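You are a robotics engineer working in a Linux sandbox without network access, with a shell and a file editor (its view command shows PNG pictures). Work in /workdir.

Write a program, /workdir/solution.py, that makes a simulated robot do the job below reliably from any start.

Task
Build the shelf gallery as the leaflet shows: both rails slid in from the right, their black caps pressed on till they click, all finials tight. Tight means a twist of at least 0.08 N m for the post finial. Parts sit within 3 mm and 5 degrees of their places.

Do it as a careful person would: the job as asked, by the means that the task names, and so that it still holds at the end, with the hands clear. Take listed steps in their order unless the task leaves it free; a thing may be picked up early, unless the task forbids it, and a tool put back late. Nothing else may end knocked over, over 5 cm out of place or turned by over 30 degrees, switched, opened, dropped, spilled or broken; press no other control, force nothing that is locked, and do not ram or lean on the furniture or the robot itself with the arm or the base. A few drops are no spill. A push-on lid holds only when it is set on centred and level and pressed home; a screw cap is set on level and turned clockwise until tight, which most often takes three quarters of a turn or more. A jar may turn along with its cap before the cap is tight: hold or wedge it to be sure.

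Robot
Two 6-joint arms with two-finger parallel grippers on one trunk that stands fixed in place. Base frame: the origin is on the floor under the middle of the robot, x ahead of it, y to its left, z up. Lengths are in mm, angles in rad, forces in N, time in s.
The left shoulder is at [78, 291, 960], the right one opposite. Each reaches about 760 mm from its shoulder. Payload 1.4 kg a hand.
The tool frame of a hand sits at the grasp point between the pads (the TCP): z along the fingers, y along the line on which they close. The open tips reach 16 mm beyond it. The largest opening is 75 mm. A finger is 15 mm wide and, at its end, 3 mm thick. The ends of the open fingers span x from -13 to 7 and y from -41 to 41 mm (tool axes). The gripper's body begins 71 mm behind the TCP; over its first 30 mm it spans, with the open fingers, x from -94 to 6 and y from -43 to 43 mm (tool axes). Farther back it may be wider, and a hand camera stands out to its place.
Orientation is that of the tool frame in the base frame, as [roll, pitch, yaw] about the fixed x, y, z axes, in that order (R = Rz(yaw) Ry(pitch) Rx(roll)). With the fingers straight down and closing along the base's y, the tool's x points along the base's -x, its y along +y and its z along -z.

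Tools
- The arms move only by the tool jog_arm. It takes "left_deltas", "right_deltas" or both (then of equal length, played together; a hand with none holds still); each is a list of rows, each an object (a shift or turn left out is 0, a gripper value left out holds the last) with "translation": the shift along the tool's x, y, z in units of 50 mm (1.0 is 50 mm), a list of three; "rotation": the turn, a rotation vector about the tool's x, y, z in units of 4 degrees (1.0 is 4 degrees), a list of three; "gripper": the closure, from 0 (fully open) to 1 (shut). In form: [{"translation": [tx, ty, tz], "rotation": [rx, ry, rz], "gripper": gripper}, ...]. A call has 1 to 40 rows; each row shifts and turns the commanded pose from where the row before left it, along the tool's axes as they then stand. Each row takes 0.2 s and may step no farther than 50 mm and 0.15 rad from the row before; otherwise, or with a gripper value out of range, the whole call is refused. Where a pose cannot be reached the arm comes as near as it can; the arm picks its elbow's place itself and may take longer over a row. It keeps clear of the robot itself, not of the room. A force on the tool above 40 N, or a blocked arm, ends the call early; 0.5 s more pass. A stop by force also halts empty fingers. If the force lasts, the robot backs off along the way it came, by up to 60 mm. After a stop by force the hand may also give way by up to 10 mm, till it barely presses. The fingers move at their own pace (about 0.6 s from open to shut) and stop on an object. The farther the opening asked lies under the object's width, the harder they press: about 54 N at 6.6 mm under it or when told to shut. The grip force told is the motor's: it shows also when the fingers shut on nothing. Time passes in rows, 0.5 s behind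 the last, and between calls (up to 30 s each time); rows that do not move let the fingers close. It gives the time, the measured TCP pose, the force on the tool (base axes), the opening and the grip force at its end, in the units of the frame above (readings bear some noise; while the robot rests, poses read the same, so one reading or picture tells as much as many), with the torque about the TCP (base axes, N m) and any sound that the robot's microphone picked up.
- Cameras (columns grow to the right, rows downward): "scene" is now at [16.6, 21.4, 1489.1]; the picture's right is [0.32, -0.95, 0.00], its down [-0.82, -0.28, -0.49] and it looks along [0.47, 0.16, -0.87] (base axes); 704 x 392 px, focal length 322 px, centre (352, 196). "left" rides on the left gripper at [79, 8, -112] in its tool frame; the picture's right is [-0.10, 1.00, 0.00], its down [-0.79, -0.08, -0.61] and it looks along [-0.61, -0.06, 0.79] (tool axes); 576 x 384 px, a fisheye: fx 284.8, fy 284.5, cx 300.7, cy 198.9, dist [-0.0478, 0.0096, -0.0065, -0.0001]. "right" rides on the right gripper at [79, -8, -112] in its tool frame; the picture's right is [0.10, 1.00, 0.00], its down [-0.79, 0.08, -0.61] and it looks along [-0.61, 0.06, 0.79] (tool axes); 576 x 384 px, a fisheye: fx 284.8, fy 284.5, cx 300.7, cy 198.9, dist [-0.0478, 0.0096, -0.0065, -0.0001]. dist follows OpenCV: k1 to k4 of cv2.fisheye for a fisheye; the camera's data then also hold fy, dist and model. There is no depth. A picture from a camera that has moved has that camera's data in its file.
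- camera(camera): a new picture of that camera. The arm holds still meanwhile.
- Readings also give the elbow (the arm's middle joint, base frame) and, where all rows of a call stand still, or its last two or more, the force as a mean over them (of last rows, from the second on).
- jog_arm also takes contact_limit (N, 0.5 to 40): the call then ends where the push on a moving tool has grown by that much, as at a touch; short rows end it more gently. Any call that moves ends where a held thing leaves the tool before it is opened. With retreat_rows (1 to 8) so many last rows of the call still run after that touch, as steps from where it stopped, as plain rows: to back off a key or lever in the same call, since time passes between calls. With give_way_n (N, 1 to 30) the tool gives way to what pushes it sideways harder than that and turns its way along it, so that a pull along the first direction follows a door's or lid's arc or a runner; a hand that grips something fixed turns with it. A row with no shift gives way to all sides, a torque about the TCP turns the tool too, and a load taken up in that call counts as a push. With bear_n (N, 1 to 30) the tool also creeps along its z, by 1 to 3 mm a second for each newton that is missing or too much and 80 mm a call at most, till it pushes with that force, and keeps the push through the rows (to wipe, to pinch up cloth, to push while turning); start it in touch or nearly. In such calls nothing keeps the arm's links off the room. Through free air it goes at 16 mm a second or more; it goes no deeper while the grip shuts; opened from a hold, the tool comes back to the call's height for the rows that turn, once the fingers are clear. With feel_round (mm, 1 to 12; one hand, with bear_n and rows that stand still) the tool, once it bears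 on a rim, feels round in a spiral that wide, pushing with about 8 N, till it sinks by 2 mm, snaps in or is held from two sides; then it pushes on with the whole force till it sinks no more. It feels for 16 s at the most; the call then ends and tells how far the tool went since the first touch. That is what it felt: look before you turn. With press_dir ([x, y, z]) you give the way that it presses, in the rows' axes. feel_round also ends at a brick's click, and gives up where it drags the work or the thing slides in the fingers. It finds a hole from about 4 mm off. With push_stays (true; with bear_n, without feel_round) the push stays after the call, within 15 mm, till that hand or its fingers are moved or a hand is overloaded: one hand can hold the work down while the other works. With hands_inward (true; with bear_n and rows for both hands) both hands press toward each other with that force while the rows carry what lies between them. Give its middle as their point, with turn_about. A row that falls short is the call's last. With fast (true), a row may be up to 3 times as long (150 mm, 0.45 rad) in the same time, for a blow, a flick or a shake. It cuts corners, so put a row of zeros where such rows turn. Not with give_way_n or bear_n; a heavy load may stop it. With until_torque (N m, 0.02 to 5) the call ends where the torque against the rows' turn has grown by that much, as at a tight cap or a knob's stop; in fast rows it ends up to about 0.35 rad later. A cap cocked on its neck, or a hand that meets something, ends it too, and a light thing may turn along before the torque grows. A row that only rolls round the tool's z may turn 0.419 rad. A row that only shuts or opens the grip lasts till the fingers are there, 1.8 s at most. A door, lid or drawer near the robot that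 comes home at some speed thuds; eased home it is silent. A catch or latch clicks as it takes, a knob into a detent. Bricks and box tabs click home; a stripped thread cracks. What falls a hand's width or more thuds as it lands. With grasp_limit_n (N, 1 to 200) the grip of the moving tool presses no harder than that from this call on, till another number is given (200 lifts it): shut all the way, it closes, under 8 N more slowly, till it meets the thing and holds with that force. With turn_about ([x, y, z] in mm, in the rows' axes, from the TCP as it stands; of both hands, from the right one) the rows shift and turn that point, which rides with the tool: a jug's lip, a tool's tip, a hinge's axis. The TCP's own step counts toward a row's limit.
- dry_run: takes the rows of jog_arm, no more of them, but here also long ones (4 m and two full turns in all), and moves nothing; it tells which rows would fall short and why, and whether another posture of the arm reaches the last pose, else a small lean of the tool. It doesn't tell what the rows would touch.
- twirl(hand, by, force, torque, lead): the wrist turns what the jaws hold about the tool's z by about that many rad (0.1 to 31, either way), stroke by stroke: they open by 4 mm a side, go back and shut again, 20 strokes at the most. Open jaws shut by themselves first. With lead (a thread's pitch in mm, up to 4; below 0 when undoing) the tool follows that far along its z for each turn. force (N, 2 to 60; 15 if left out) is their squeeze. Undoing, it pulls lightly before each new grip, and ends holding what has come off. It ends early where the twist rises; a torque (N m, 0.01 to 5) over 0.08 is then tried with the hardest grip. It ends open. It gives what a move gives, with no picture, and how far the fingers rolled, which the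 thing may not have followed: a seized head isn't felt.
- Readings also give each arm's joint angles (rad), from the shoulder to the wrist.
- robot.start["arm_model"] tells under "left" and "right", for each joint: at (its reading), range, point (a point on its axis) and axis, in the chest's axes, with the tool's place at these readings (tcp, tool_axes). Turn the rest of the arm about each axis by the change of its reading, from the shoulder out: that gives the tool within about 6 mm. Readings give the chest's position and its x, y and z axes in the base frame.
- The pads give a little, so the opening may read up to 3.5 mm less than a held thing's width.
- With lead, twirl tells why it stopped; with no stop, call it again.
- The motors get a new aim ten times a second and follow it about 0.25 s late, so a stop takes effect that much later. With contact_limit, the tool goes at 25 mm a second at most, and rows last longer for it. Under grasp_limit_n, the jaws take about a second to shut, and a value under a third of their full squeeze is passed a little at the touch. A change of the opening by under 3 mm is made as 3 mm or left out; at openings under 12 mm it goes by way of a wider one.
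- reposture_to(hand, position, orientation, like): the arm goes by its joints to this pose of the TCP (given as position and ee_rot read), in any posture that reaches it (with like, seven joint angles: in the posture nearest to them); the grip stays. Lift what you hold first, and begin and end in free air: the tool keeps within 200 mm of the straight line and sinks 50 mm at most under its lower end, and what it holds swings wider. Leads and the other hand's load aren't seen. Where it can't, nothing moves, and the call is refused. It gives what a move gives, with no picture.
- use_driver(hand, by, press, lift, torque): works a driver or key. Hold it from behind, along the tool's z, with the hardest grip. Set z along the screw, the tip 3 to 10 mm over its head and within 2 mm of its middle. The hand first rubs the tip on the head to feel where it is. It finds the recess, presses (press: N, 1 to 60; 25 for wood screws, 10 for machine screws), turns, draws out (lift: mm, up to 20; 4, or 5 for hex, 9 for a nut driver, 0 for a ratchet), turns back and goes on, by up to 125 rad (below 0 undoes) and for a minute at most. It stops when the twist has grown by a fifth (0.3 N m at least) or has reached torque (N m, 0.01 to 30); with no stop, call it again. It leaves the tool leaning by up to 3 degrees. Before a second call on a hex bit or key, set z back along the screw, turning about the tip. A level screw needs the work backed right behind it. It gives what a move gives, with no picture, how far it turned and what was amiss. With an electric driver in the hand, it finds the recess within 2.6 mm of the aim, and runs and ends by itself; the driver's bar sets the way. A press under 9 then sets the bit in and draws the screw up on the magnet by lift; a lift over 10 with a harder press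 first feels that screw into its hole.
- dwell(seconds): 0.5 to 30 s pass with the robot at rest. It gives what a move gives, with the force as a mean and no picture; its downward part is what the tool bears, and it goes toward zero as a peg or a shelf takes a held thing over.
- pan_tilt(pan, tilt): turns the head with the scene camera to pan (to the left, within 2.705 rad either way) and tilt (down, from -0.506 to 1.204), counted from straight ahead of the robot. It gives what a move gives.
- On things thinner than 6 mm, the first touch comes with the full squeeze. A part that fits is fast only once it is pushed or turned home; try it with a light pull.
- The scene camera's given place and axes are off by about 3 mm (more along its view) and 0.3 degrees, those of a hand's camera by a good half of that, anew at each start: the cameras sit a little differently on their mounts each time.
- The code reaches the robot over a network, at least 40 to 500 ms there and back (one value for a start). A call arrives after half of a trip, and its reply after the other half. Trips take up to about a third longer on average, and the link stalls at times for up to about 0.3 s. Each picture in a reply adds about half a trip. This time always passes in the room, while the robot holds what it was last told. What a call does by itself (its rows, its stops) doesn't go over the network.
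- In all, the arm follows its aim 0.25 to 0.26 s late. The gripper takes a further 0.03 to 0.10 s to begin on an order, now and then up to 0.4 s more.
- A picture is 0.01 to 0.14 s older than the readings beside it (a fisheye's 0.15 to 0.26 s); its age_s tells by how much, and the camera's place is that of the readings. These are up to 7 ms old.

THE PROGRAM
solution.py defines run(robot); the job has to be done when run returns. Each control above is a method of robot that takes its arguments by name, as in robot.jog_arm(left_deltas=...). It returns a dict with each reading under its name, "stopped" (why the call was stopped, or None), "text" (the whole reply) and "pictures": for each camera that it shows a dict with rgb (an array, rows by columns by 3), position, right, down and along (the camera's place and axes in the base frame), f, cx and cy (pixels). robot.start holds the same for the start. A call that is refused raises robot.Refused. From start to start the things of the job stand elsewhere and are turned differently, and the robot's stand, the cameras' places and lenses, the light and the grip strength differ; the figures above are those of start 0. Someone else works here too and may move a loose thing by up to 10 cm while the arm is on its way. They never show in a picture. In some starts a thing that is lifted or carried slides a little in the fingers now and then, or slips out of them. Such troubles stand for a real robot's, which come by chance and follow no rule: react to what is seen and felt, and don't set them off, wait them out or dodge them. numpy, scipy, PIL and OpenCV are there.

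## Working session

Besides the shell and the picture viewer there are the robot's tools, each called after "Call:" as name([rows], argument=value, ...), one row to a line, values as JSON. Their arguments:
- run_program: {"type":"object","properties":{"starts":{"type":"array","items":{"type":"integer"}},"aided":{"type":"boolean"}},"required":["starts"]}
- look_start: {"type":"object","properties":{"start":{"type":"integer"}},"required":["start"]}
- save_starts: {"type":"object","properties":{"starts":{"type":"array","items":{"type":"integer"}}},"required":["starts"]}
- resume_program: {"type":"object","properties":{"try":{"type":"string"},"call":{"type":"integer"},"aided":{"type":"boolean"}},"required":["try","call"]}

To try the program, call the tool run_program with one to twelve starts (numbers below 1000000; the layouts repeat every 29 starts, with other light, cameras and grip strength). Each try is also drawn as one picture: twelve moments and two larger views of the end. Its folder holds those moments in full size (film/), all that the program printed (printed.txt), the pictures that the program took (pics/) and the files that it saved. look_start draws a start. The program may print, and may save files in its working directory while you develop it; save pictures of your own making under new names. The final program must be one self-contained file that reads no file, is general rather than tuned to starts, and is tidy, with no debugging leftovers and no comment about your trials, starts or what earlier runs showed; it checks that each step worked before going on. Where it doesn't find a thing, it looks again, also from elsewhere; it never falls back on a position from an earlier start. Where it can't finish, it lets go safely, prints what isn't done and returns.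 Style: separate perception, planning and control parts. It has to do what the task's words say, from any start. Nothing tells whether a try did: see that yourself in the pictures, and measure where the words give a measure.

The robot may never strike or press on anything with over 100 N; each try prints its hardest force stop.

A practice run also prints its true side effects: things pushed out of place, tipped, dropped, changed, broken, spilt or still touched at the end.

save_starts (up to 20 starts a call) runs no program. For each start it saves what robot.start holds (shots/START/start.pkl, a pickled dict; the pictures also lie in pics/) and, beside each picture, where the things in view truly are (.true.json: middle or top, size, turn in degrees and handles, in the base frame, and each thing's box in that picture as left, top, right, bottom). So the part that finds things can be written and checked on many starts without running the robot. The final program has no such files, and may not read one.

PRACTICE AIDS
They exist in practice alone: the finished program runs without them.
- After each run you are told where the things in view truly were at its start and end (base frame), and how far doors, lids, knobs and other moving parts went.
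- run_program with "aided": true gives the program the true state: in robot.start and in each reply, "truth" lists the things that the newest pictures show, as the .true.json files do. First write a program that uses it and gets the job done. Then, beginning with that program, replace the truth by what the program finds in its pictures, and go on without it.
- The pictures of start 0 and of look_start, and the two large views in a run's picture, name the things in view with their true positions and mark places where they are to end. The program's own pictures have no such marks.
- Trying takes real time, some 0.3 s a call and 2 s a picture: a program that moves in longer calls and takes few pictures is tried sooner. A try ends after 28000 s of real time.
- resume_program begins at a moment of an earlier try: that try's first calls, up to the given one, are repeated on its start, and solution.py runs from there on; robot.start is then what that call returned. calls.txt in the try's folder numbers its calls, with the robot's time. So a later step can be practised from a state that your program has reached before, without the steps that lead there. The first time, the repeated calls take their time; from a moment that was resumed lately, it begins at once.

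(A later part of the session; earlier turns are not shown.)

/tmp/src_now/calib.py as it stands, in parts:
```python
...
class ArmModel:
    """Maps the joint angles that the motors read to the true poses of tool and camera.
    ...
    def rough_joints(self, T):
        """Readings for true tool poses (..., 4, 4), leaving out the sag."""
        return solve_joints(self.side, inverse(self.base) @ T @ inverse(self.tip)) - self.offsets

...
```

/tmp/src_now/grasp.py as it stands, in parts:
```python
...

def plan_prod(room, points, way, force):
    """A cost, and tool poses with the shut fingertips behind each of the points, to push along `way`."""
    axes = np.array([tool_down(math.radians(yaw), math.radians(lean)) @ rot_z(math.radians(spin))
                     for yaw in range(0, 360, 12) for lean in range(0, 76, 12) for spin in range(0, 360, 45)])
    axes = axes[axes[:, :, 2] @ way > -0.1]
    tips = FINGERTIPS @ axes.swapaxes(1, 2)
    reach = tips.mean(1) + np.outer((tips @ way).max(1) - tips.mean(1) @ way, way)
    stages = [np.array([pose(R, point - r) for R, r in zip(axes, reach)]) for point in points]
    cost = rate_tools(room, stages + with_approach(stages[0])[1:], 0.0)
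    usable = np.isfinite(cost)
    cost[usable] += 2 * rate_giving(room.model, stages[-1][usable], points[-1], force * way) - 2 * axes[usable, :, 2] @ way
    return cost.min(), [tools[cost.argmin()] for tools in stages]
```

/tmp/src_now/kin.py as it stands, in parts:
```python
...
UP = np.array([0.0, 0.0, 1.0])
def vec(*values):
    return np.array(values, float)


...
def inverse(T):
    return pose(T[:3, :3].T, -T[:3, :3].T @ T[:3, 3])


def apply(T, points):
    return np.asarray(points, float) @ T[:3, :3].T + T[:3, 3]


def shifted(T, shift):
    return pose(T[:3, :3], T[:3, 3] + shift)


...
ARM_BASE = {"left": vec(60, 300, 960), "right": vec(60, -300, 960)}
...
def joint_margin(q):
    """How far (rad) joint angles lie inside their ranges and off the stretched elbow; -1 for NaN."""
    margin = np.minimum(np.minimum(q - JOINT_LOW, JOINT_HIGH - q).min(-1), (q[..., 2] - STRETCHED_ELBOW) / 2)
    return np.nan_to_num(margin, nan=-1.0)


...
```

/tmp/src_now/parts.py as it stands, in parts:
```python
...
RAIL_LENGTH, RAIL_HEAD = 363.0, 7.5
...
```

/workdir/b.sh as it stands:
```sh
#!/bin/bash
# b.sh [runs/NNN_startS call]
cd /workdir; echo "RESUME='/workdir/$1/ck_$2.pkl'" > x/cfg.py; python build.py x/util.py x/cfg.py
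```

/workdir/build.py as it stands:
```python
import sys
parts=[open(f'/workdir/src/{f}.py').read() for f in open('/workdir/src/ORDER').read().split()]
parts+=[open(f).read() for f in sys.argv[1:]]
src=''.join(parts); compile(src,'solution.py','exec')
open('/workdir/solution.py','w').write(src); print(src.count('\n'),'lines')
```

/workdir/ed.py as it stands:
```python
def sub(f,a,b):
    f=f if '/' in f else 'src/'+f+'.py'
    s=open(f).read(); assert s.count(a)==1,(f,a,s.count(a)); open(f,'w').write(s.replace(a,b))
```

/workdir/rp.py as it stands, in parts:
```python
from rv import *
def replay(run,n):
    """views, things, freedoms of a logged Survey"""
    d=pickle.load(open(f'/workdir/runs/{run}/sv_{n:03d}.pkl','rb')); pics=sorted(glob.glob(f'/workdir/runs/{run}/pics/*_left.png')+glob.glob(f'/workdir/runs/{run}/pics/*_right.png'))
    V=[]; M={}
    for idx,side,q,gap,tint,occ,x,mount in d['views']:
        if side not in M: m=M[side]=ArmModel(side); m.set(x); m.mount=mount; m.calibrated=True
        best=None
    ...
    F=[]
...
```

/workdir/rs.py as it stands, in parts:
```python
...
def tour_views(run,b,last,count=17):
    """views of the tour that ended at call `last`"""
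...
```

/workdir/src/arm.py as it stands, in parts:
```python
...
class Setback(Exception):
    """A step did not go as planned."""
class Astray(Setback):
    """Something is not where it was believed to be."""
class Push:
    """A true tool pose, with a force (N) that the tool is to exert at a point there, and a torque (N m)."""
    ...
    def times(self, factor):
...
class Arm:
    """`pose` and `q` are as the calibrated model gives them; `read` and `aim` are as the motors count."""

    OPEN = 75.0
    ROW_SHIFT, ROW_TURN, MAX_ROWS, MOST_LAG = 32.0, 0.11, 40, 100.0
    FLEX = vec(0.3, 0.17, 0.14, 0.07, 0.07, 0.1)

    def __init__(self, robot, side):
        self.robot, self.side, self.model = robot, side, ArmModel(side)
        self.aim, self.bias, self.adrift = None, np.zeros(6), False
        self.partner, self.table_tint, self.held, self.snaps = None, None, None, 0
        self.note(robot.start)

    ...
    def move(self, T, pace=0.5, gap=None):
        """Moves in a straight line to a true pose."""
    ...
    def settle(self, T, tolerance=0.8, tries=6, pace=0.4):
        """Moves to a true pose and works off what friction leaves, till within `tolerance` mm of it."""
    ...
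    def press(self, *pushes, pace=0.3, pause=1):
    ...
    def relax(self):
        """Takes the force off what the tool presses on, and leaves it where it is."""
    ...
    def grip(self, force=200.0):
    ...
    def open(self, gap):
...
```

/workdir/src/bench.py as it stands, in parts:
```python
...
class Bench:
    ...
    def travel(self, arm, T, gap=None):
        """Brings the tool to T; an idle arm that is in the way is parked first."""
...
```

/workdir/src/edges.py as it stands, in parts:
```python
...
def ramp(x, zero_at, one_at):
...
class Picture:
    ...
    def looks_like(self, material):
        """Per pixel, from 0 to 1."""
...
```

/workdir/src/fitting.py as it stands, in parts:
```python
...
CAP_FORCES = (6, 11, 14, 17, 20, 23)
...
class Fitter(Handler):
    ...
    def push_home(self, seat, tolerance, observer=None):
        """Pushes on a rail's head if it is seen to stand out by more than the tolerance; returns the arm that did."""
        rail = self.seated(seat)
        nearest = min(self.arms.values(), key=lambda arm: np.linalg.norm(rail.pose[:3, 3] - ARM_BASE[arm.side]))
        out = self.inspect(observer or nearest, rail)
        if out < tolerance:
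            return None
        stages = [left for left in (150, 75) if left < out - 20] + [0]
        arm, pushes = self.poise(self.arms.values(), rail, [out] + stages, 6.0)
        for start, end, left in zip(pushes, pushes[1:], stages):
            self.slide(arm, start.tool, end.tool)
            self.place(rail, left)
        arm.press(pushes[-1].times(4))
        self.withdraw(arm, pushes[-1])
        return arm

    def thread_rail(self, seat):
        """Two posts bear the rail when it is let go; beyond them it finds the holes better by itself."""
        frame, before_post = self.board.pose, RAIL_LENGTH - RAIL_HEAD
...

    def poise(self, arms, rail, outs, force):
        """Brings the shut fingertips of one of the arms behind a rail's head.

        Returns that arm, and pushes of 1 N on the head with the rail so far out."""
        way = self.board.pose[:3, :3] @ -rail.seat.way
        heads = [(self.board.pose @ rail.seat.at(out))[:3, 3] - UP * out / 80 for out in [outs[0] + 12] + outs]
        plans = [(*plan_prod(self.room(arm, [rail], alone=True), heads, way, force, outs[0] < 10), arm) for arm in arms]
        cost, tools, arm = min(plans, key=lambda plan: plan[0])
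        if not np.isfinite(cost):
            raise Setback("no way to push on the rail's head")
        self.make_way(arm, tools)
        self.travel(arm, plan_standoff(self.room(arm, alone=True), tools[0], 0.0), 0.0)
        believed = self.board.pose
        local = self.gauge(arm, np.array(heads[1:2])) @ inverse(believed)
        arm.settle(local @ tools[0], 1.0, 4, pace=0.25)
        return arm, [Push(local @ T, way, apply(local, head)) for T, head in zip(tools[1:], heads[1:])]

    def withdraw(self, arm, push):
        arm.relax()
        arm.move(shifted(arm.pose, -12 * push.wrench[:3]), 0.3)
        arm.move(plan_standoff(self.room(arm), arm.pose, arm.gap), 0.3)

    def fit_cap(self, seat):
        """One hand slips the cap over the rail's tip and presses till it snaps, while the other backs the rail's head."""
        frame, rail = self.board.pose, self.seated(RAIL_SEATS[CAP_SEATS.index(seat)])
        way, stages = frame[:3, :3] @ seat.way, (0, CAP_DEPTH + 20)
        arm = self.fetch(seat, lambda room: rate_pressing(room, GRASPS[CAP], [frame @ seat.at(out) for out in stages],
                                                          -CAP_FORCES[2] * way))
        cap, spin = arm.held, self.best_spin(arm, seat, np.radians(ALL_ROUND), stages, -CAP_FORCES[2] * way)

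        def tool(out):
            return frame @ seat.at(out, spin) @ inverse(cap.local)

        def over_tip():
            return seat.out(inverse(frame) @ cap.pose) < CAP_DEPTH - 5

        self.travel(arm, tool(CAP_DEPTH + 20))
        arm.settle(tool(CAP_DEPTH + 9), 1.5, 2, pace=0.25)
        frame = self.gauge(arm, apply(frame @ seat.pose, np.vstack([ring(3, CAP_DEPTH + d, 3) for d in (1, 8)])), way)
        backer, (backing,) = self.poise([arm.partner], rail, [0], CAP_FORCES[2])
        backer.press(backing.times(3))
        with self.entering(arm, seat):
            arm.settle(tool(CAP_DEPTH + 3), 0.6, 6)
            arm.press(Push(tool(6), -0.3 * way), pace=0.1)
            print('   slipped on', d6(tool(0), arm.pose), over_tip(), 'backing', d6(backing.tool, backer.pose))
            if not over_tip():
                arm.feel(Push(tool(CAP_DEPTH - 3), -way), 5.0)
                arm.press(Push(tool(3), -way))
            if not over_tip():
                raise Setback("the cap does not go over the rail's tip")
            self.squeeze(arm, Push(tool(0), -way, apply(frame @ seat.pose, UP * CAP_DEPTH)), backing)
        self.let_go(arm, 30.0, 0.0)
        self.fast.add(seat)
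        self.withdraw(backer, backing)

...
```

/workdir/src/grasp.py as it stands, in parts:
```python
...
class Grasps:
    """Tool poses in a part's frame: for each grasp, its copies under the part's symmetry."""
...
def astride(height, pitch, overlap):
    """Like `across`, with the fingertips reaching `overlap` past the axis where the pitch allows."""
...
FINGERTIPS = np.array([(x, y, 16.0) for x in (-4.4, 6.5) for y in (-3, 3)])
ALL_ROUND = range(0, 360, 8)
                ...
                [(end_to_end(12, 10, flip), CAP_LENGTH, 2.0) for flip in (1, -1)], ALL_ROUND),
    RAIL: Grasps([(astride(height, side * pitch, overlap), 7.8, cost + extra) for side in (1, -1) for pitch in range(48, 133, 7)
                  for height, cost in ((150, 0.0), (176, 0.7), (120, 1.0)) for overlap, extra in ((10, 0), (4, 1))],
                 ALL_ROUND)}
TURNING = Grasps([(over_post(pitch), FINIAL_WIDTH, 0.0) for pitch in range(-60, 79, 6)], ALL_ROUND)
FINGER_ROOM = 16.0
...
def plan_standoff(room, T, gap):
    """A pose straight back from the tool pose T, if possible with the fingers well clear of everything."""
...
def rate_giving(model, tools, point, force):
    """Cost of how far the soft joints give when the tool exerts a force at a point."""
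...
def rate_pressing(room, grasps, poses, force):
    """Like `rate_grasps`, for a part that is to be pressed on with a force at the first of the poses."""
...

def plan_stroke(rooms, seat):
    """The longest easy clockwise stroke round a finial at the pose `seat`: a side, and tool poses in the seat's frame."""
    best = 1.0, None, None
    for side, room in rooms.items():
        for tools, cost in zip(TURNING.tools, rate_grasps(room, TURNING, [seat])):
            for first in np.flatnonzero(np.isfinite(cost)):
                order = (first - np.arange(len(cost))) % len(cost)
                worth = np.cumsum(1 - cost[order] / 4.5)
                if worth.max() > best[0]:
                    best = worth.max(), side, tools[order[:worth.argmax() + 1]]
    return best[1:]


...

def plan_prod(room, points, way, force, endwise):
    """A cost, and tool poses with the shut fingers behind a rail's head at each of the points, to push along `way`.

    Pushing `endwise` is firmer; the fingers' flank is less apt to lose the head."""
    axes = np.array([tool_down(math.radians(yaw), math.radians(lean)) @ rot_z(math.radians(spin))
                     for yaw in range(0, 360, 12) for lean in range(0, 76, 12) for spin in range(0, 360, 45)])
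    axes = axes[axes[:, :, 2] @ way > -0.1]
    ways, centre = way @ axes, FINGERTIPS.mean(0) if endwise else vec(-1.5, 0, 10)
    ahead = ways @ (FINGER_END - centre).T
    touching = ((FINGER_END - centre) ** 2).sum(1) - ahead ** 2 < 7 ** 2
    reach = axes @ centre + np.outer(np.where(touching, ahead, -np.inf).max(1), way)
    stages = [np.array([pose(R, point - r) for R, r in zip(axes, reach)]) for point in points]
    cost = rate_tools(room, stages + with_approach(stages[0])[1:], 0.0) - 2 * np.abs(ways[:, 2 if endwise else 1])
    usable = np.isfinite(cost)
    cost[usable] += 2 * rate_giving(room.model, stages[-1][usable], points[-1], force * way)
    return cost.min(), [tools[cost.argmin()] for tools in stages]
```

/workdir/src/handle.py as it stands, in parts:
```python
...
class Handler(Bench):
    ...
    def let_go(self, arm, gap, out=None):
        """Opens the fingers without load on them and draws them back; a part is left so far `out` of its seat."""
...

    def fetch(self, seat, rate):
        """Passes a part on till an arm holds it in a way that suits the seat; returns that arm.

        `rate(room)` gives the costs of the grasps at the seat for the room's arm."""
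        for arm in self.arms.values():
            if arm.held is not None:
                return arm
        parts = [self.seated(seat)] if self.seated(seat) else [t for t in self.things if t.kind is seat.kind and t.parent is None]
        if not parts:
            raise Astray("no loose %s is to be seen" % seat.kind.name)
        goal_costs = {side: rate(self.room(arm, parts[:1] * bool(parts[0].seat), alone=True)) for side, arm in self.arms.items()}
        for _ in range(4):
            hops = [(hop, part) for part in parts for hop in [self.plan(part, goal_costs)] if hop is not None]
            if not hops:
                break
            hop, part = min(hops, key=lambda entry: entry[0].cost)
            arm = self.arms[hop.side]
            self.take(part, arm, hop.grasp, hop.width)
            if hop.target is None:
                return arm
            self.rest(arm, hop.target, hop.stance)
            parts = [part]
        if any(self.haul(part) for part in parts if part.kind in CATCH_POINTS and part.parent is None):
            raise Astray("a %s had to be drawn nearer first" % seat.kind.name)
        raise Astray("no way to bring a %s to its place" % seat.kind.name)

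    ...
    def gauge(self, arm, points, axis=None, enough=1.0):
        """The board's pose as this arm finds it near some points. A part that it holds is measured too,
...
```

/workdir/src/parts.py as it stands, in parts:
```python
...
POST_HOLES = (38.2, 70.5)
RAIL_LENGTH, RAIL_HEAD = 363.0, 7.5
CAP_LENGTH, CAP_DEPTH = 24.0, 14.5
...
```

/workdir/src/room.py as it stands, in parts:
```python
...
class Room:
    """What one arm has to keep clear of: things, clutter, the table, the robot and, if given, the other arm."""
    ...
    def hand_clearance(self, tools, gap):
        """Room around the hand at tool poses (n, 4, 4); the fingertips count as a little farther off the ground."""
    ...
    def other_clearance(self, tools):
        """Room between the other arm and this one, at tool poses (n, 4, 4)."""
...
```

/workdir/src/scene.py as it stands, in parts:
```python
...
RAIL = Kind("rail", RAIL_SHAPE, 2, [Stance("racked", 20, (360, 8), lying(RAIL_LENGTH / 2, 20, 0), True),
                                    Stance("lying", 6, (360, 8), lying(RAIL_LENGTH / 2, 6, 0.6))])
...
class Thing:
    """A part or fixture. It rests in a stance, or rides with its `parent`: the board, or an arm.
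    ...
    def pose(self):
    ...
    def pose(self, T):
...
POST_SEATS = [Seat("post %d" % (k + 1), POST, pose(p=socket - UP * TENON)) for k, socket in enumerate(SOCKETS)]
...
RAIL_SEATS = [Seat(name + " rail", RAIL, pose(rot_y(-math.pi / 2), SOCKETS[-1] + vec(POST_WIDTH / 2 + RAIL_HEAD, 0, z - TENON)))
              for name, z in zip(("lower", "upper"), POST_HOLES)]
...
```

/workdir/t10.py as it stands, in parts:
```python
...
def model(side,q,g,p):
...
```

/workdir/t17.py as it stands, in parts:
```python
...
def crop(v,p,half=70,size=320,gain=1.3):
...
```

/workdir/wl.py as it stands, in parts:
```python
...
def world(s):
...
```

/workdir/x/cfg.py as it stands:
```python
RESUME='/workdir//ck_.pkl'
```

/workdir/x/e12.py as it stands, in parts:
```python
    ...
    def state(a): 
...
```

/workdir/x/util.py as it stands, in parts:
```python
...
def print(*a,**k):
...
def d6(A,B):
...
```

```bash
cd /workdir && cp -r src src_bak5 && cat ed.py && python - <<'E'
from ed import sub
sub('src/grasp.py','''TURNING = Grasps(''','''HOLDING = Grasps([(astride(middle + aside, side * pitch, 8), RAIL_WIDTH, 0.0) for middle in (55.5, 135.5) for aside in (-16, -8, 8, 16)
                  for side in (1, -1) for pitch in range(69, 112, 7)], ALL_ROUND)
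TURNING = Grasps(''')
sub('src/grasp.py','(astride(height, side * pitch, overlap), 7.8, cost + extra)','(astride(height, side * pitch, overlap), RAIL_WIDTH, cost + extra)')
sub('src/parts.py','RAIL_LENGTH, RAIL_HEAD = 363.0, 7.5','RAIL_LENGTH, RAIL_WIDTH, RAIL_HEAD = 363.0, 7.8, 7.5')
sub('src/grasp.py','''def plan_stroke(rooms, seat):''','''def plan_hold(room, rail, force):
    """A tool pose that grips a seated rail between two posts to exert a force along it, or None."""
    cost, tools = rate_pressing(room, HOLDING, [rail.pose], force), rail.pose @ HOLDING.tools
    tools, cost = tools[np.isfinite(cost)], cost[np.isfinite(cost)]
    if len(tools):
        cost += 4 * ramp(room.hand_clearance(tools, RAIL_WIDTH), 12, 3) ** 2
        cost[(room.hand_clearance(tools, RAIL_WIDTH) < 3) | (room.other_clearance(tools) < 15)] = np.inf
    return tools[cost.argmin()] if np.isfinite(cost).any() else None


def plan_stroke(rooms, seat):''')
sub('src/grasp.py','''def plan_prod(room, points, way, force, endwise):
    """A cost, and tool poses with the shut fingers behind a rail's head at each of the points, to push along `way`.

    Pushing `endwise` is firmer; the fingers' flank is less apt to lose the head."""''','''def plan_prod(room, points, way, force):
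    """A cost, and tool poses with the shut fingers' flank behind a rail's head at each of the points, to push along `way`."""''')
sub('src/grasp.py','ways, centre = way @ axes, FINGERTIPS.mean(0) if endwise else vec(-1.5, 0, 10)','ways, centre = way @ axes, vec(-1.5, 0, 10)')
sub('src/grasp.py','- 2 * np.abs(ways[:, 2 if endwise else 1])','- 2 * np.abs(ways[:, 1])')
sub('src/fitting.py','''        arm, pushes = self.poise(self.arms.values(), rail, [out] + stages, 6.0)''','''        arm, pushes = self.poise(rail, [out] + stages)''')
sub('src/fitting.py','''        arm.press(pushes[-1].times(4))
        self.withdraw(arm, pushes[-1])
        return arm
''','''        arm.press(pushes[-1].times(4))
        arm.relax()
        arm.move(shifted(arm.pose, -12 * pushes[-1].wrench[:3]), 0.3)
        arm.move(plan_standoff(self.room(arm), arm.pose, arm.gap), 0.3)
        return arm
''')
sub('src/fitting.py','''    def poise(self, arms, rail, outs, force):
        """Brings the shut fingertips of one of the arms behind a rail's head.''','''    def poise(self, rail, outs):
        """Brings the shut fingers of the handier arm behind a rail's head.''')
sub('src/fitting.py','heads, way, force, outs[0] < 10), arm) for arm in arms]','heads, way, 6.0), arm) for arm in self.arms.values()]')
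sub('src/fitting.py','''    def withdraw(self, arm, push):
        arm.relax()
        arm.move(shifted(arm.pose, -12 * push.wrench[:3]), 0.3)
        arm.move(plan_standoff(self.room(arm), arm.pose, arm.gap), 0.3)

''','''    def hold_rail(self, arm, rail):
        """Grips a seated rail. Returns a push of 1 N that keeps it home, and bears down on it a little."""
        way, gap = self.board.pose[:3, :3] @ -rail.seat.way, RAIL_WIDTH + FINGER_ROOM
        T = plan_hold(self.room(arm, [rail]), rail, CAP_FORCES[2] * way)
        if T is None:
            raise Setback("no way to hold the rail")
        grasp = inverse(rail.pose) @ T
        self.travel(arm, plan_standoff(self.room(arm, alone=True), T, gap), gap)
        found = self.gauge(arm, apply(rail.pose, [UP * grasp[2, 3]])) @ rail.local
        arm.settle(found @ grasp, 1.0, 4, pace=0.25)
        arm.grip()
        print('   hold', grasp[2, 3], 'lean %.0f' % math.degrees(math.acos(-T[2, 2])), d6(found @ grasp, arm.pose), arm.gap)
        if abs(arm.gap - RAIL_WIDTH) > 2.5:
            raise Astray("the fingers missed the rail")
        return Push(found @ grasp, way - 0.1 * UP, apply(found, UP * grasp[2, 3]))

''')
sub('src/fitting.py','''while the other backs the rail's head."""''','''while the other holds the rail."""''')
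sub('src/fitting.py','''                                                          -CAP_FORCES[2] * way))
''','''                                                          -CAP_FORCES[2] * way), ["left" if way[1] > 0 else "right"])
''')
sub('src/fitting.py','''        backer, (backing,) = self.poise([arm.partner], rail, [0], CAP_FORCES[2])
        backer.press(backing.times(3))''','''        backer, backing = arm.partner, self.hold_rail(arm.partner, rail)
        backer.press(backing.times(3))''')
sub('src/fitting.py','''        self.withdraw(backer, backing)''','''        self.let_go(backer, RAIL_WIDTH + FINGER_ROOM)''')
sub('src/handle.py','''    def fetch(self, seat, rate):
        """Passes a part on till an arm holds it in a way that suits the seat; returns that arm.
''','''    def fetch(self, seat, rate, sides=tuple(ARM_BASE)):
        """Passes a part on till the arm on one of the sides holds it in a way that suits the seat; returns that arm.
''')
sub('src/handle.py','''        goal_costs = {side: rate(self.room(arm, parts[:1] * bool(parts[0].seat), alone=True)) for side, arm in self.arms.items()}''','''        goal_costs = {side: rate(self.room(self.arms[side], parts[:1] * bool(parts[0].seat), alone=True)) for side in sides}''')
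sub('src/arm.py','32.0, 0.11, 40, 100.0','32.0, 0.11, 40, 88.0')
E
cat > t_hold.py <<'E'
import sys
from wl import *
import time
for s in range(29):
    things,c,area=world(s); B=things[0]
    out=[]
    for k in (0,1):
        built=[Thing(x.kind,B.pose@x.pose) for x in POST_SEATS+RAIL_SEATS[:k]]
        rail=Thing(RAIL,B.pose@RAIL_SEATS[k].pose); way=B.pose[:3,:3]@-RAIL_SEATS[k].way
        side='right' if way[1]>0 else 'left'
        room=Room(ArmModel(side),built+[t for t in things if t.kind.top is not None],c)
        t0=time.time(); T=plan_hold(room,rail,14*way)
        if T is None: out.append('NONE'); continue
        g=inverse(rail.pose)@T
        out.append('%s z=%.0f lean %.0f clear %.1f give %.1f marg %.2f (%.1fs)'%(side,g[2,3],math.degrees(math.acos(-T[2,2])),room.hand_clearance(T[None],7.8)[0],rate_giving(room.model,T[None],rail.pose[:3,3],14*way)[0],joint_margin(room.model.rough_joints(T)),time.time()-t0))
    print(s,*out,sep=' | ')
E
head -12 layouts.py; python build.py && python t_hold.py
```

```text
def sub(f,a,b):
    f=f if '/' in f else 'src/'+f+'.py'
    s=open(f).read(); assert s.count(a)==1,(f,a,s.count(a)); open(f,'w').write(s.replace(a,b))
from shapefit import *
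def layout(s):
    th={}
    for c in ('scene','left','right'):
        for t in json.load(open(f'/workdir/shots/{s}/pics/000_{c}.true.json'))['things']:
            th[(t['name'],tuple(t['centre']))]=t
    by={}
    for (n,c),t in th.items(): by.setdefault(n,[]).append(t)
    return by
if __name__=='__main__':
  for s in range(29):
    by=layout(s)
2734 lines
0 | right z=127 lean 68 clear 11.5 give 5.9 marg 0.39 (0.1s) | right z=60 lean 21 clear 11.1 give 8.3 marg 0.31 (0.3s)
1 | right z=46 lean 52 clear 10.1 give 9.1 marg 0.66 (0.2s) | right z=44 lean 24 clear 9.4 give 8.5 marg 0.25 (0.3s)
2 | right z=46 lean 52 clear 10.1 give 8.0 marg 0.87 (0.1s) | right z=60 lean 21 clear 11.1 give 6.9 marg 0.38 (0.3s)
3 | left z=46 lean 52 clear 10.1 give 7.8 marg 0.82 (0.1s) | left z=60 lean 21 clear 11.1 give 6.6 marg 0.46 (0.3s)
4 | right z=65 lean 48 clear 9.0 give 7.9 marg 0.32 (0.2s) | right z=64 lean 8 clear 12.8 give 7.3 marg 0.28 (0.5s)
5 | left z=65 lean 7 clear 4.4 give 7.1 marg 0.18 (0.2s) | left z=64 lean 0 clear 13.1 give 6.5 marg 0.22 (0.5s)
6 | right z=46 lean 52 clear 10.1 give 7.5 marg 0.63 (0.1s) | right z=60 lean 24 clear 11.0 give 5.9 marg 0.51 (0.4s)
7 | right z=46 lean 52 clear 10.1 give 7.7 marg 0.76 (0.2s) | right z=60 lean 21 clear 11.1 give 6.5 marg 0.46 (0.4s)
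8 | right z=126 lean 60 clear 11.7 give 6.7 marg 0.56 (0.1s) | right z=44 lean 24 clear 9.4 give 6.9 marg 0.26 (0.2s)
9 | left z=65 lean 48 clear 9.0 give 8.1 marg 0.42 (0.1s) | left z=64 lean 16 clear 13.1 give 7.7 marg 0.37 (0.5s)
10 | right z=46 lean 52 clear 10.1 give 7.6 marg 0.72 (0.1s) | right z=60 lean 24 clear 11.0 give 6.1 marg 0.48 (0.3s)
11 | right z=46 lean 52 clear 10.1 give 8.7 marg 0.77 (0.1s) | right z=60 lean 24 clear 11.0 give 8.1 marg 0.36 (0.4s)
12 | right z=126 lean 52 clear 10.1 give 7.3 marg 0.63 (0.1s) | right z=60 lean 29 clear 11.0 give 6.4 marg 0.38 (0.2s)
13 | right z=126 lean 52 clear 10.1 give 8.3 marg 0.38 (0.1s) | right z=44 lean 24 clear 9.4 give 8.5 marg 0.31 (0.2s)
14 | right z=65 lean 7 clear 4.4 give 6.1 marg 0.19 (0.2s) | right z=64 lean 8 clear 12.8 give 5.4 marg 0.25 (0.5s)
15 | right z=128 lean 68 clear 11.4 give 6.4 marg 0.33 (0.1s) | right z=60 lean 24 clear 11.0 give 8.8 marg 0.31 (0.2s)
16 | right z=46 lean 52 clear 10.1 give 7.5 marg 0.67 (0.1s) | right z=60 lean 24 clear 11.0 give 6.0 marg 0.45 (0.3s)
17 | right z=48 lean 68 clear 11.5 give 4.4 marg 0.28 (0.0s) | right z=48 lean 68 clear 14.5 give 4.2 marg 0.29 (0.1s)
18 | left z=65 lean 7 clear 4.4 give 6.7 marg 0.36 (0.2s) | left z=64 lean 0 clear 13.1 give 6.4 marg 0.34 (0.5s)
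19 | right z=46 lean 52 clear 10.1 give 7.5 marg 0.59 (0.1s) | right z=60 lean 24 clear 11.0 give 5.9 marg 0.57 (0.3s)
20 | right z=46 lean 52 clear 10.1 give 8.6 marg 0.70 (0.1s) | right z=60 lean 24 clear 11.0 give 8.3 marg 0.35 (0.3s)
21 | right z=46 lean 52 clear 10.1 give 8.9 marg 0.72 (0.1s) | right z=60 lean 24 clear 11.0 give 8.3 marg 0.30 (0.3s)
22 | left z=46 lean 52 clear 10.1 give 8.6 marg 0.73 (0.1s) | left z=44 lean 21 clear 9.5 give 7.7 marg 0.25 (0.3s)
23 | right z=48 lean 68 clear 11.5 give 6.8 marg 0.47 (0.1s) | right z=49 lean 60 clear 12.6 give 5.8 marg 0.30 (0.2s)
24 | right z=127 lean 68 clear 11.5 give 5.2 marg 0.46 (0.1s) | right z=60 lean 29 clear 11.0 give 6.2 marg 0.38 (0.3s)
25 | left z=65 lean 48 clear 9.0 give 7.5 marg 0.50 (0.1s) | left z=64 lean 8 clear 12.8 give 7.1 marg 0.32 (0.4s)
26 | right z=128 lean 68 clear 11.5 give 6.2 marg 0.34 (0.1s) | right z=44 lean 21 clear 9.5 give 8.2 marg 0.25 (0.2s)
27 | right z=128 lean 68 clear 11.5 give 6.0 marg 0.53 (0.1s) | right z=44 lean 24 clear 9.4 give 6.7 marg 0.28 (0.2s)
28 | left z=65 lean 7 clear 4.4 give 6.9 marg 0.32 (0.2s) | left z=64 lean 0 clear 13.1 give 6.5 marg 0.32 (0.5s)
```

Call:
look_start(start=5)

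```text
time: 0.0
left_position: [297.0, 152.5, 987.3]
left_ee_rot: [-3.138, -0.003, -3.14]
left_wrist_force: [1.2, 0.6, 0.2]
left_torque: [0.01, -0.01, -0.06]
left_finger_gap: 74.9
left_finger_force: 0.0
left_joint angles: [0.482, 0.173, 0.0, 1.607, 1.361, 1.567, 0.483]
left_elbow: [118.0, 270.0, 1220.0]
right_position: [280.6, -434.5, 988.0]
right_ee_rot: [-3.129, 0.0, 3.141]
right_wrist_force: [1.3, -0.6, 0.4]
right_torque: [0.01, 0.02, -0.01]
right_finger_gap: 74.9
right_finger_force: 0.1
right_joint angles: [-0.464, 0.087, 0.0, 1.702, 1.347, 1.583, -0.464]
right_elbow: [99.0, -318.9, 1222.7]
chest position: [0.1, 0.0, 959.9]
chest axes: [[1.0, 0.0004, 0.0], [-0.0004, 1.0, 0.0], [0.0, 0.0, 1.0]]
head pan, tilt: [0.286, 1.152]
pictures: runs/042_start5/pics/000_scene.png, runs/042_start5/pics/000_right.png, runs/042_start5/pics/000_left.png
```

View /workdir/runs/042_start5/pics/000_scene.png

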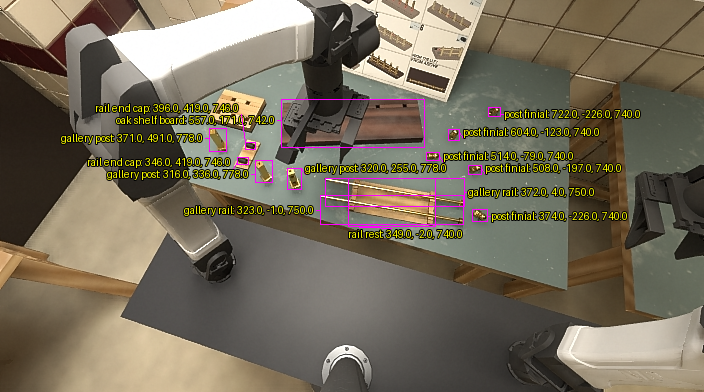

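```bash
cd /workdir && ls runs/041_start34/film; python -c "
from PIL import Image
im=Image.open('runs/041_start34/film.png'); print(im.size)
w,h=im.size
im.crop((0,int(h*0.55),w,h)).save('v/a.png')"; cat runs/041_start34/printed.txt | head -20; cat shots/5/pics/000_scene.true.json | head -c 1200
```

```text
00_0s.png
01_90s.png
02_242s.png
03_477s.png
04_813s.png
05_1118s.png
06_1692s.png
07_2312s.png
08_2842s.png
09_3323s.png
10_4083s.png
11_4689s.png
(1280, 1000)
[1976] The shelf gallery is built.
{"time_s": 0.0, "things": [{"name": "oak shelf board", "centre": [557.0, 171.0, 742.0], "size": [400.0, 140.0, 24.0], "yaw": 109.0, "tilt": 0, "foot_top_z": [730.0, 754.0], "box": [281, 99, 424, 147]}, {"name": "gallery post", "centre": [316.0, 336.0, 778.0], "size": [24.0, 24.0, 96.0], "yaw": 148.0, "tilt": 0, "foot_top_z": [730.0, 826.0], "box": [255, 160, 272, 182]}, {"name": "gallery post", "centre": [320.0, 255.0, 778.0], "size": [24.0, 24.0, 96.0], "yaw": -141.0, "tilt": 0, "foot_top_z": [730.0, 826.0], "box": [287, 168, 301, 189]}, {"name": "gallery post", "centre": [371.0, 491.0, 778.0], "size": [24.0, 24.0, 96.0], "yaw": -64.0, "tilt": 0, "foot_top_z": [730.0, 826.0], "box": [209, 128, 226, 151]}, {"name": "gallery post", "centre": [541.0, 655.0, 778.0], "size": [24.0, 24.0, 96.0], "yaw": -62.0, "tilt": 0, "foot_top_z": [730.0, 826.0]}, {"name": "gallery post", "centre": [663.0, 605.0, 778.0], "size": [24.0, 24.0, 96.0], "yaw": -150.0, "tilt": 0, "foot_top_z": [730.0, 826.0]}, {"name": "gallery rail", "centre": [323.0, -1.0, 750.0], "size": [16.0, 16.0, 363.0], "yaw": -174.0, "tilt": 90, "foot_top_z": [741.0, 759.0], "box": [320, 195, 463, 224]}, {"name": "gallery rail", "
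```

View /workdir/v/a.png

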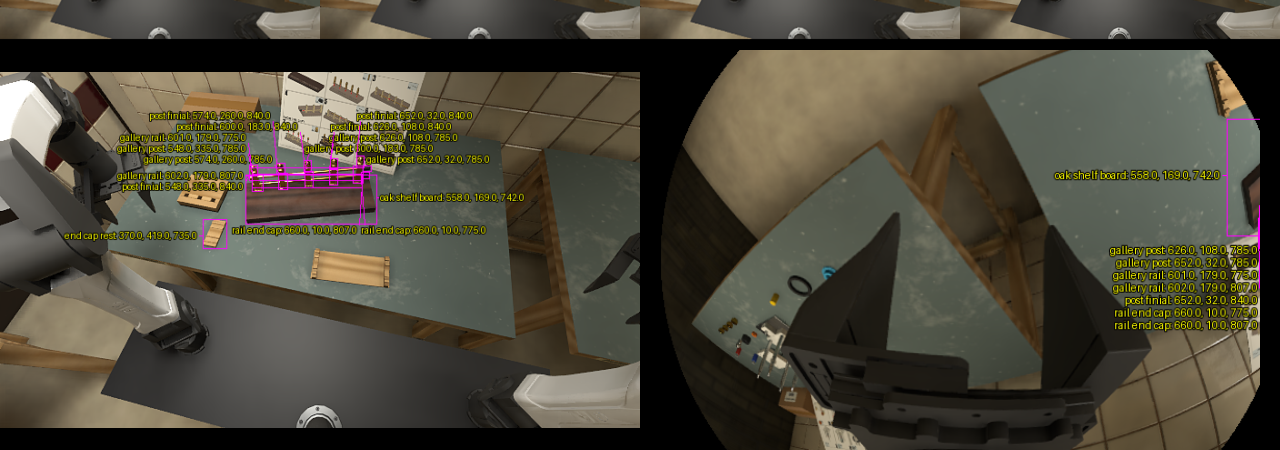

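```bash
cd /workdir && cat x/extra.py bx.sh && ./bx.sh runs/041_start34 578
```

```text
def EXTRA(robot):
    fin=Job.finish
    def fin2(s,seat):
        n=robot.n; r=fin(s,seat)
        if robot.n>n: raise SystemError
        return r
    Job.finish=fin2
#!/bin/bash
cd /workdir; echo "RESUME='/workdir/$1/ck_$2.pkl'" > x/cfg.py; python build.py x/util.py x/cfg.py x/extra.py
2876 lines
```

Call:
resume_program(try="041_start34", call=578, aided=true)

```text
start 34: the program ran to its end; ended at 1390 s after 85 calls; force stops 0; side effects: none; picture: runs/043_start34/film.png
truly, at the start (base frame, mm): oak shelf board middle [557.0, 171.0, 742.0], turned 109.0 degrees; gallery post middle [317.0, 336.0, 778.0], turned 148.0 degrees; gallery post middle [320.0, 255.0, 778.0], turned -141.0 degrees; gallery post middle [371.0, 491.0, 778.0], turned -64.0 degrees; gallery post middle [541.0, 655.0, 778.0], turned -62.0 degrees; gallery post middle [664.0, 604.0, 778.0], turned -150.0 degrees; gallery rail middle [323.0, -1.0, 750.0], turned -174.0 degrees; gallery rail middle [372.0, 4.0, 750.0], turned -174.0 degrees; post finial middle [514.0, -79.0, 740.0], turned -70.0 degrees; post finial middle [508.0, -197.0, 740.0], turned -55.0 degrees; post finial middle [374.0, -226.0, 740.0], turned -108.0 degrees; post finial middle [604.0, -123.0, 740.0], turned -18.0 degrees; post finial middle [722.0, -226.0, 740.0], turned -42.0 degrees; rail end cap middle [346.0, 418.0, 746.0], turned -180.0 degrees; rail end cap middle [396.0, 419.0, 746.0], turned -180.0 degrees; end cap rest middle [372.0, 419.0, 735.0], turned -90.0 degrees
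truly, at the end (base frame, mm): oak shelf board middle [557.0, 170.0, 742.0], turned 109.0 degrees; gallery post middle [574.0, 260.0, 785.0], turned 109.0 degrees; gallery post middle [600.0, 185.0, 785.0], turned -71.0 degrees; gallery post middle [626.0, 109.0, 785.0], turned -71.0 degrees; gallery post middle [652.0, 34.0, 785.0], turned -71.0 degrees; gallery post middle [548.0, 336.0, 785.0], turned 109.0 degrees; gallery rail middle [602.0, 179.0, 775.0], turned 19.0 degrees; gallery rail middle [602.0, 180.0, 807.0], turned 19.0 degrees; post finial middle [512.0, -80.0, 740.0], turned -132.0 degrees; post finial middle [508.0, -197.0, 740.0], turned -55.0 degrees; post finial middle [374.0, -226.0, 740.0], turned -108.0 degrees; post finial middle [604.0, -123.0, 740.0], turned -18.0 degrees; rail end cap middle [660.0, 11.0, 775.0], turned -161.0 degrees; rail end cap middle [661.0, 11.0, 807.0], turned -161.0 degrees; leaflet middle [834.0, 116.0, 863.0], turned -96.0 degrees; post holder middle [500.0, 505.0, 742.0], turned -90.0 degrees
```

```bash
cd /workdir && grep -v -E "^\s|Trace" runs/043_start34/log.txt | cut -c1-170 | tail -32
```

```text
[578]   take cap lying [395.4 415.4 746.5] left lean 6 (np.float64(15.2),)
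[582]     #1 sight_lying l cap 0.86/29 [-0.7  0.   0.2 -0.1  0.   2. ] cams
[587]    grip [ 0.1  0.4  0.7 -0.2  0.1 -0.2] gap 15.0
[599]   set down cap lying [449.8   3.  737.6]
[599]   take cap lying [449.8   3.  737.6] right lean 30 (np.float64(15.2),)
[606]     #2 sight_lying r cap 0.85/29 [-1.3  0.3  0.7 -0.1 -0.   0.1] cams
[613]    grip [ 1.4 -0.9 -1.2  0.2  0.4  0.3] gap 15.0
[629]     #3 sight_held r board 0.83/769 [-0.1  3.3  3.4 -0.1  0.4  0.1] cap 0.84/50 [-0.4 -0.1 -5.   0.1  2.  -0.3] cams 3.1 3.7
[629]     # held err [-0.2  0.6  0.2]
[634]     #4 gauge l board 0.74/300 [ 1.2 -1.   1.6 -0.2  0.1 -0.1] cams
[638]    hold 63.499999999999986 lean 0 [ 1.  -1.   0.4 -0.2 -0.1  0.1] 7.2
[646]    slipped on [-13.8  -0.4  -5.6  -0.3  -0.2   0.6] False backing [ 2.1 -0.7 -0.1  0.   0.1 -0. ]
[649]    pressed 6.0 9.0 [-11.   -0.8   0.1] [ 0.5 -1.7  0.3] [-7.5 -0.9 -0.4] [ 9.7 -0.4  2.1]
[650]    pressed 9.8 12.6 [-14.9  -2.6   1.3] [ 3.3 -2.6  0.6] [-12.8  -1.2   0.6] [13.1 -2.   1.4]
[651]    borne 11 [-14.1  -3.1   1.1] [ 3.3 -2.6  0.5] [-12.6   1.7   1. ] [13.6 -0.7  1.8]
[652]    pressed 9.8 12.6 [-14.1  -3.1   1.1] [ 3.3 -2.6  0.5] [-12.7   1.6   0.3] [13.6 -0.5  2.2]
[653]    ! heard: snap
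[653]    borne 14 [-9.9 -4.8  1.8] [ 3.6 -2.8  0.5] [-13.8   3.9   1.5] [13.7 -0.8  1.9]
[663] DONE cap of the upper rail t=1390 TRUE [-24.8   4.1  -1.5] yaw -89 tilt 90 board [557.0, 170.0]
SystemError
```

```bash
cd /workdir && ./b.sh && cat > t_mem.py <<'E'
from rs import *
b=state('041_start34','ck_36.pkl')
V=tour_views('041_start34',b,36)
v=V[0]
for m in ('brass','wood','board','table','black'): v.picture.looks_like(m)
for k,a in list(v.picture.__dict__.items())+list(v.picture.likeness.items()):
    if isinstance(a,np.ndarray) and a.size>100: P(k,a.dtype,a.nbytes//1000)
E
python t_mem.py; free -m; python -c "import numpy; print(numpy.__version__)"
```

```text
2868 lines
rgb float32 2654
light float32 884
red float32 884
yellow float32 884
brass float32 884
glare float32 884
rim uint8 221
blocked float32 884
brass float32 884
wood float32 884
board float32 884
table float32 884
black float32 884
               total        used        free      shared  buff/cache   available
Mem:            3984         435        3421          13         369        3549
Swap:              0           0           0
2.3.5
```

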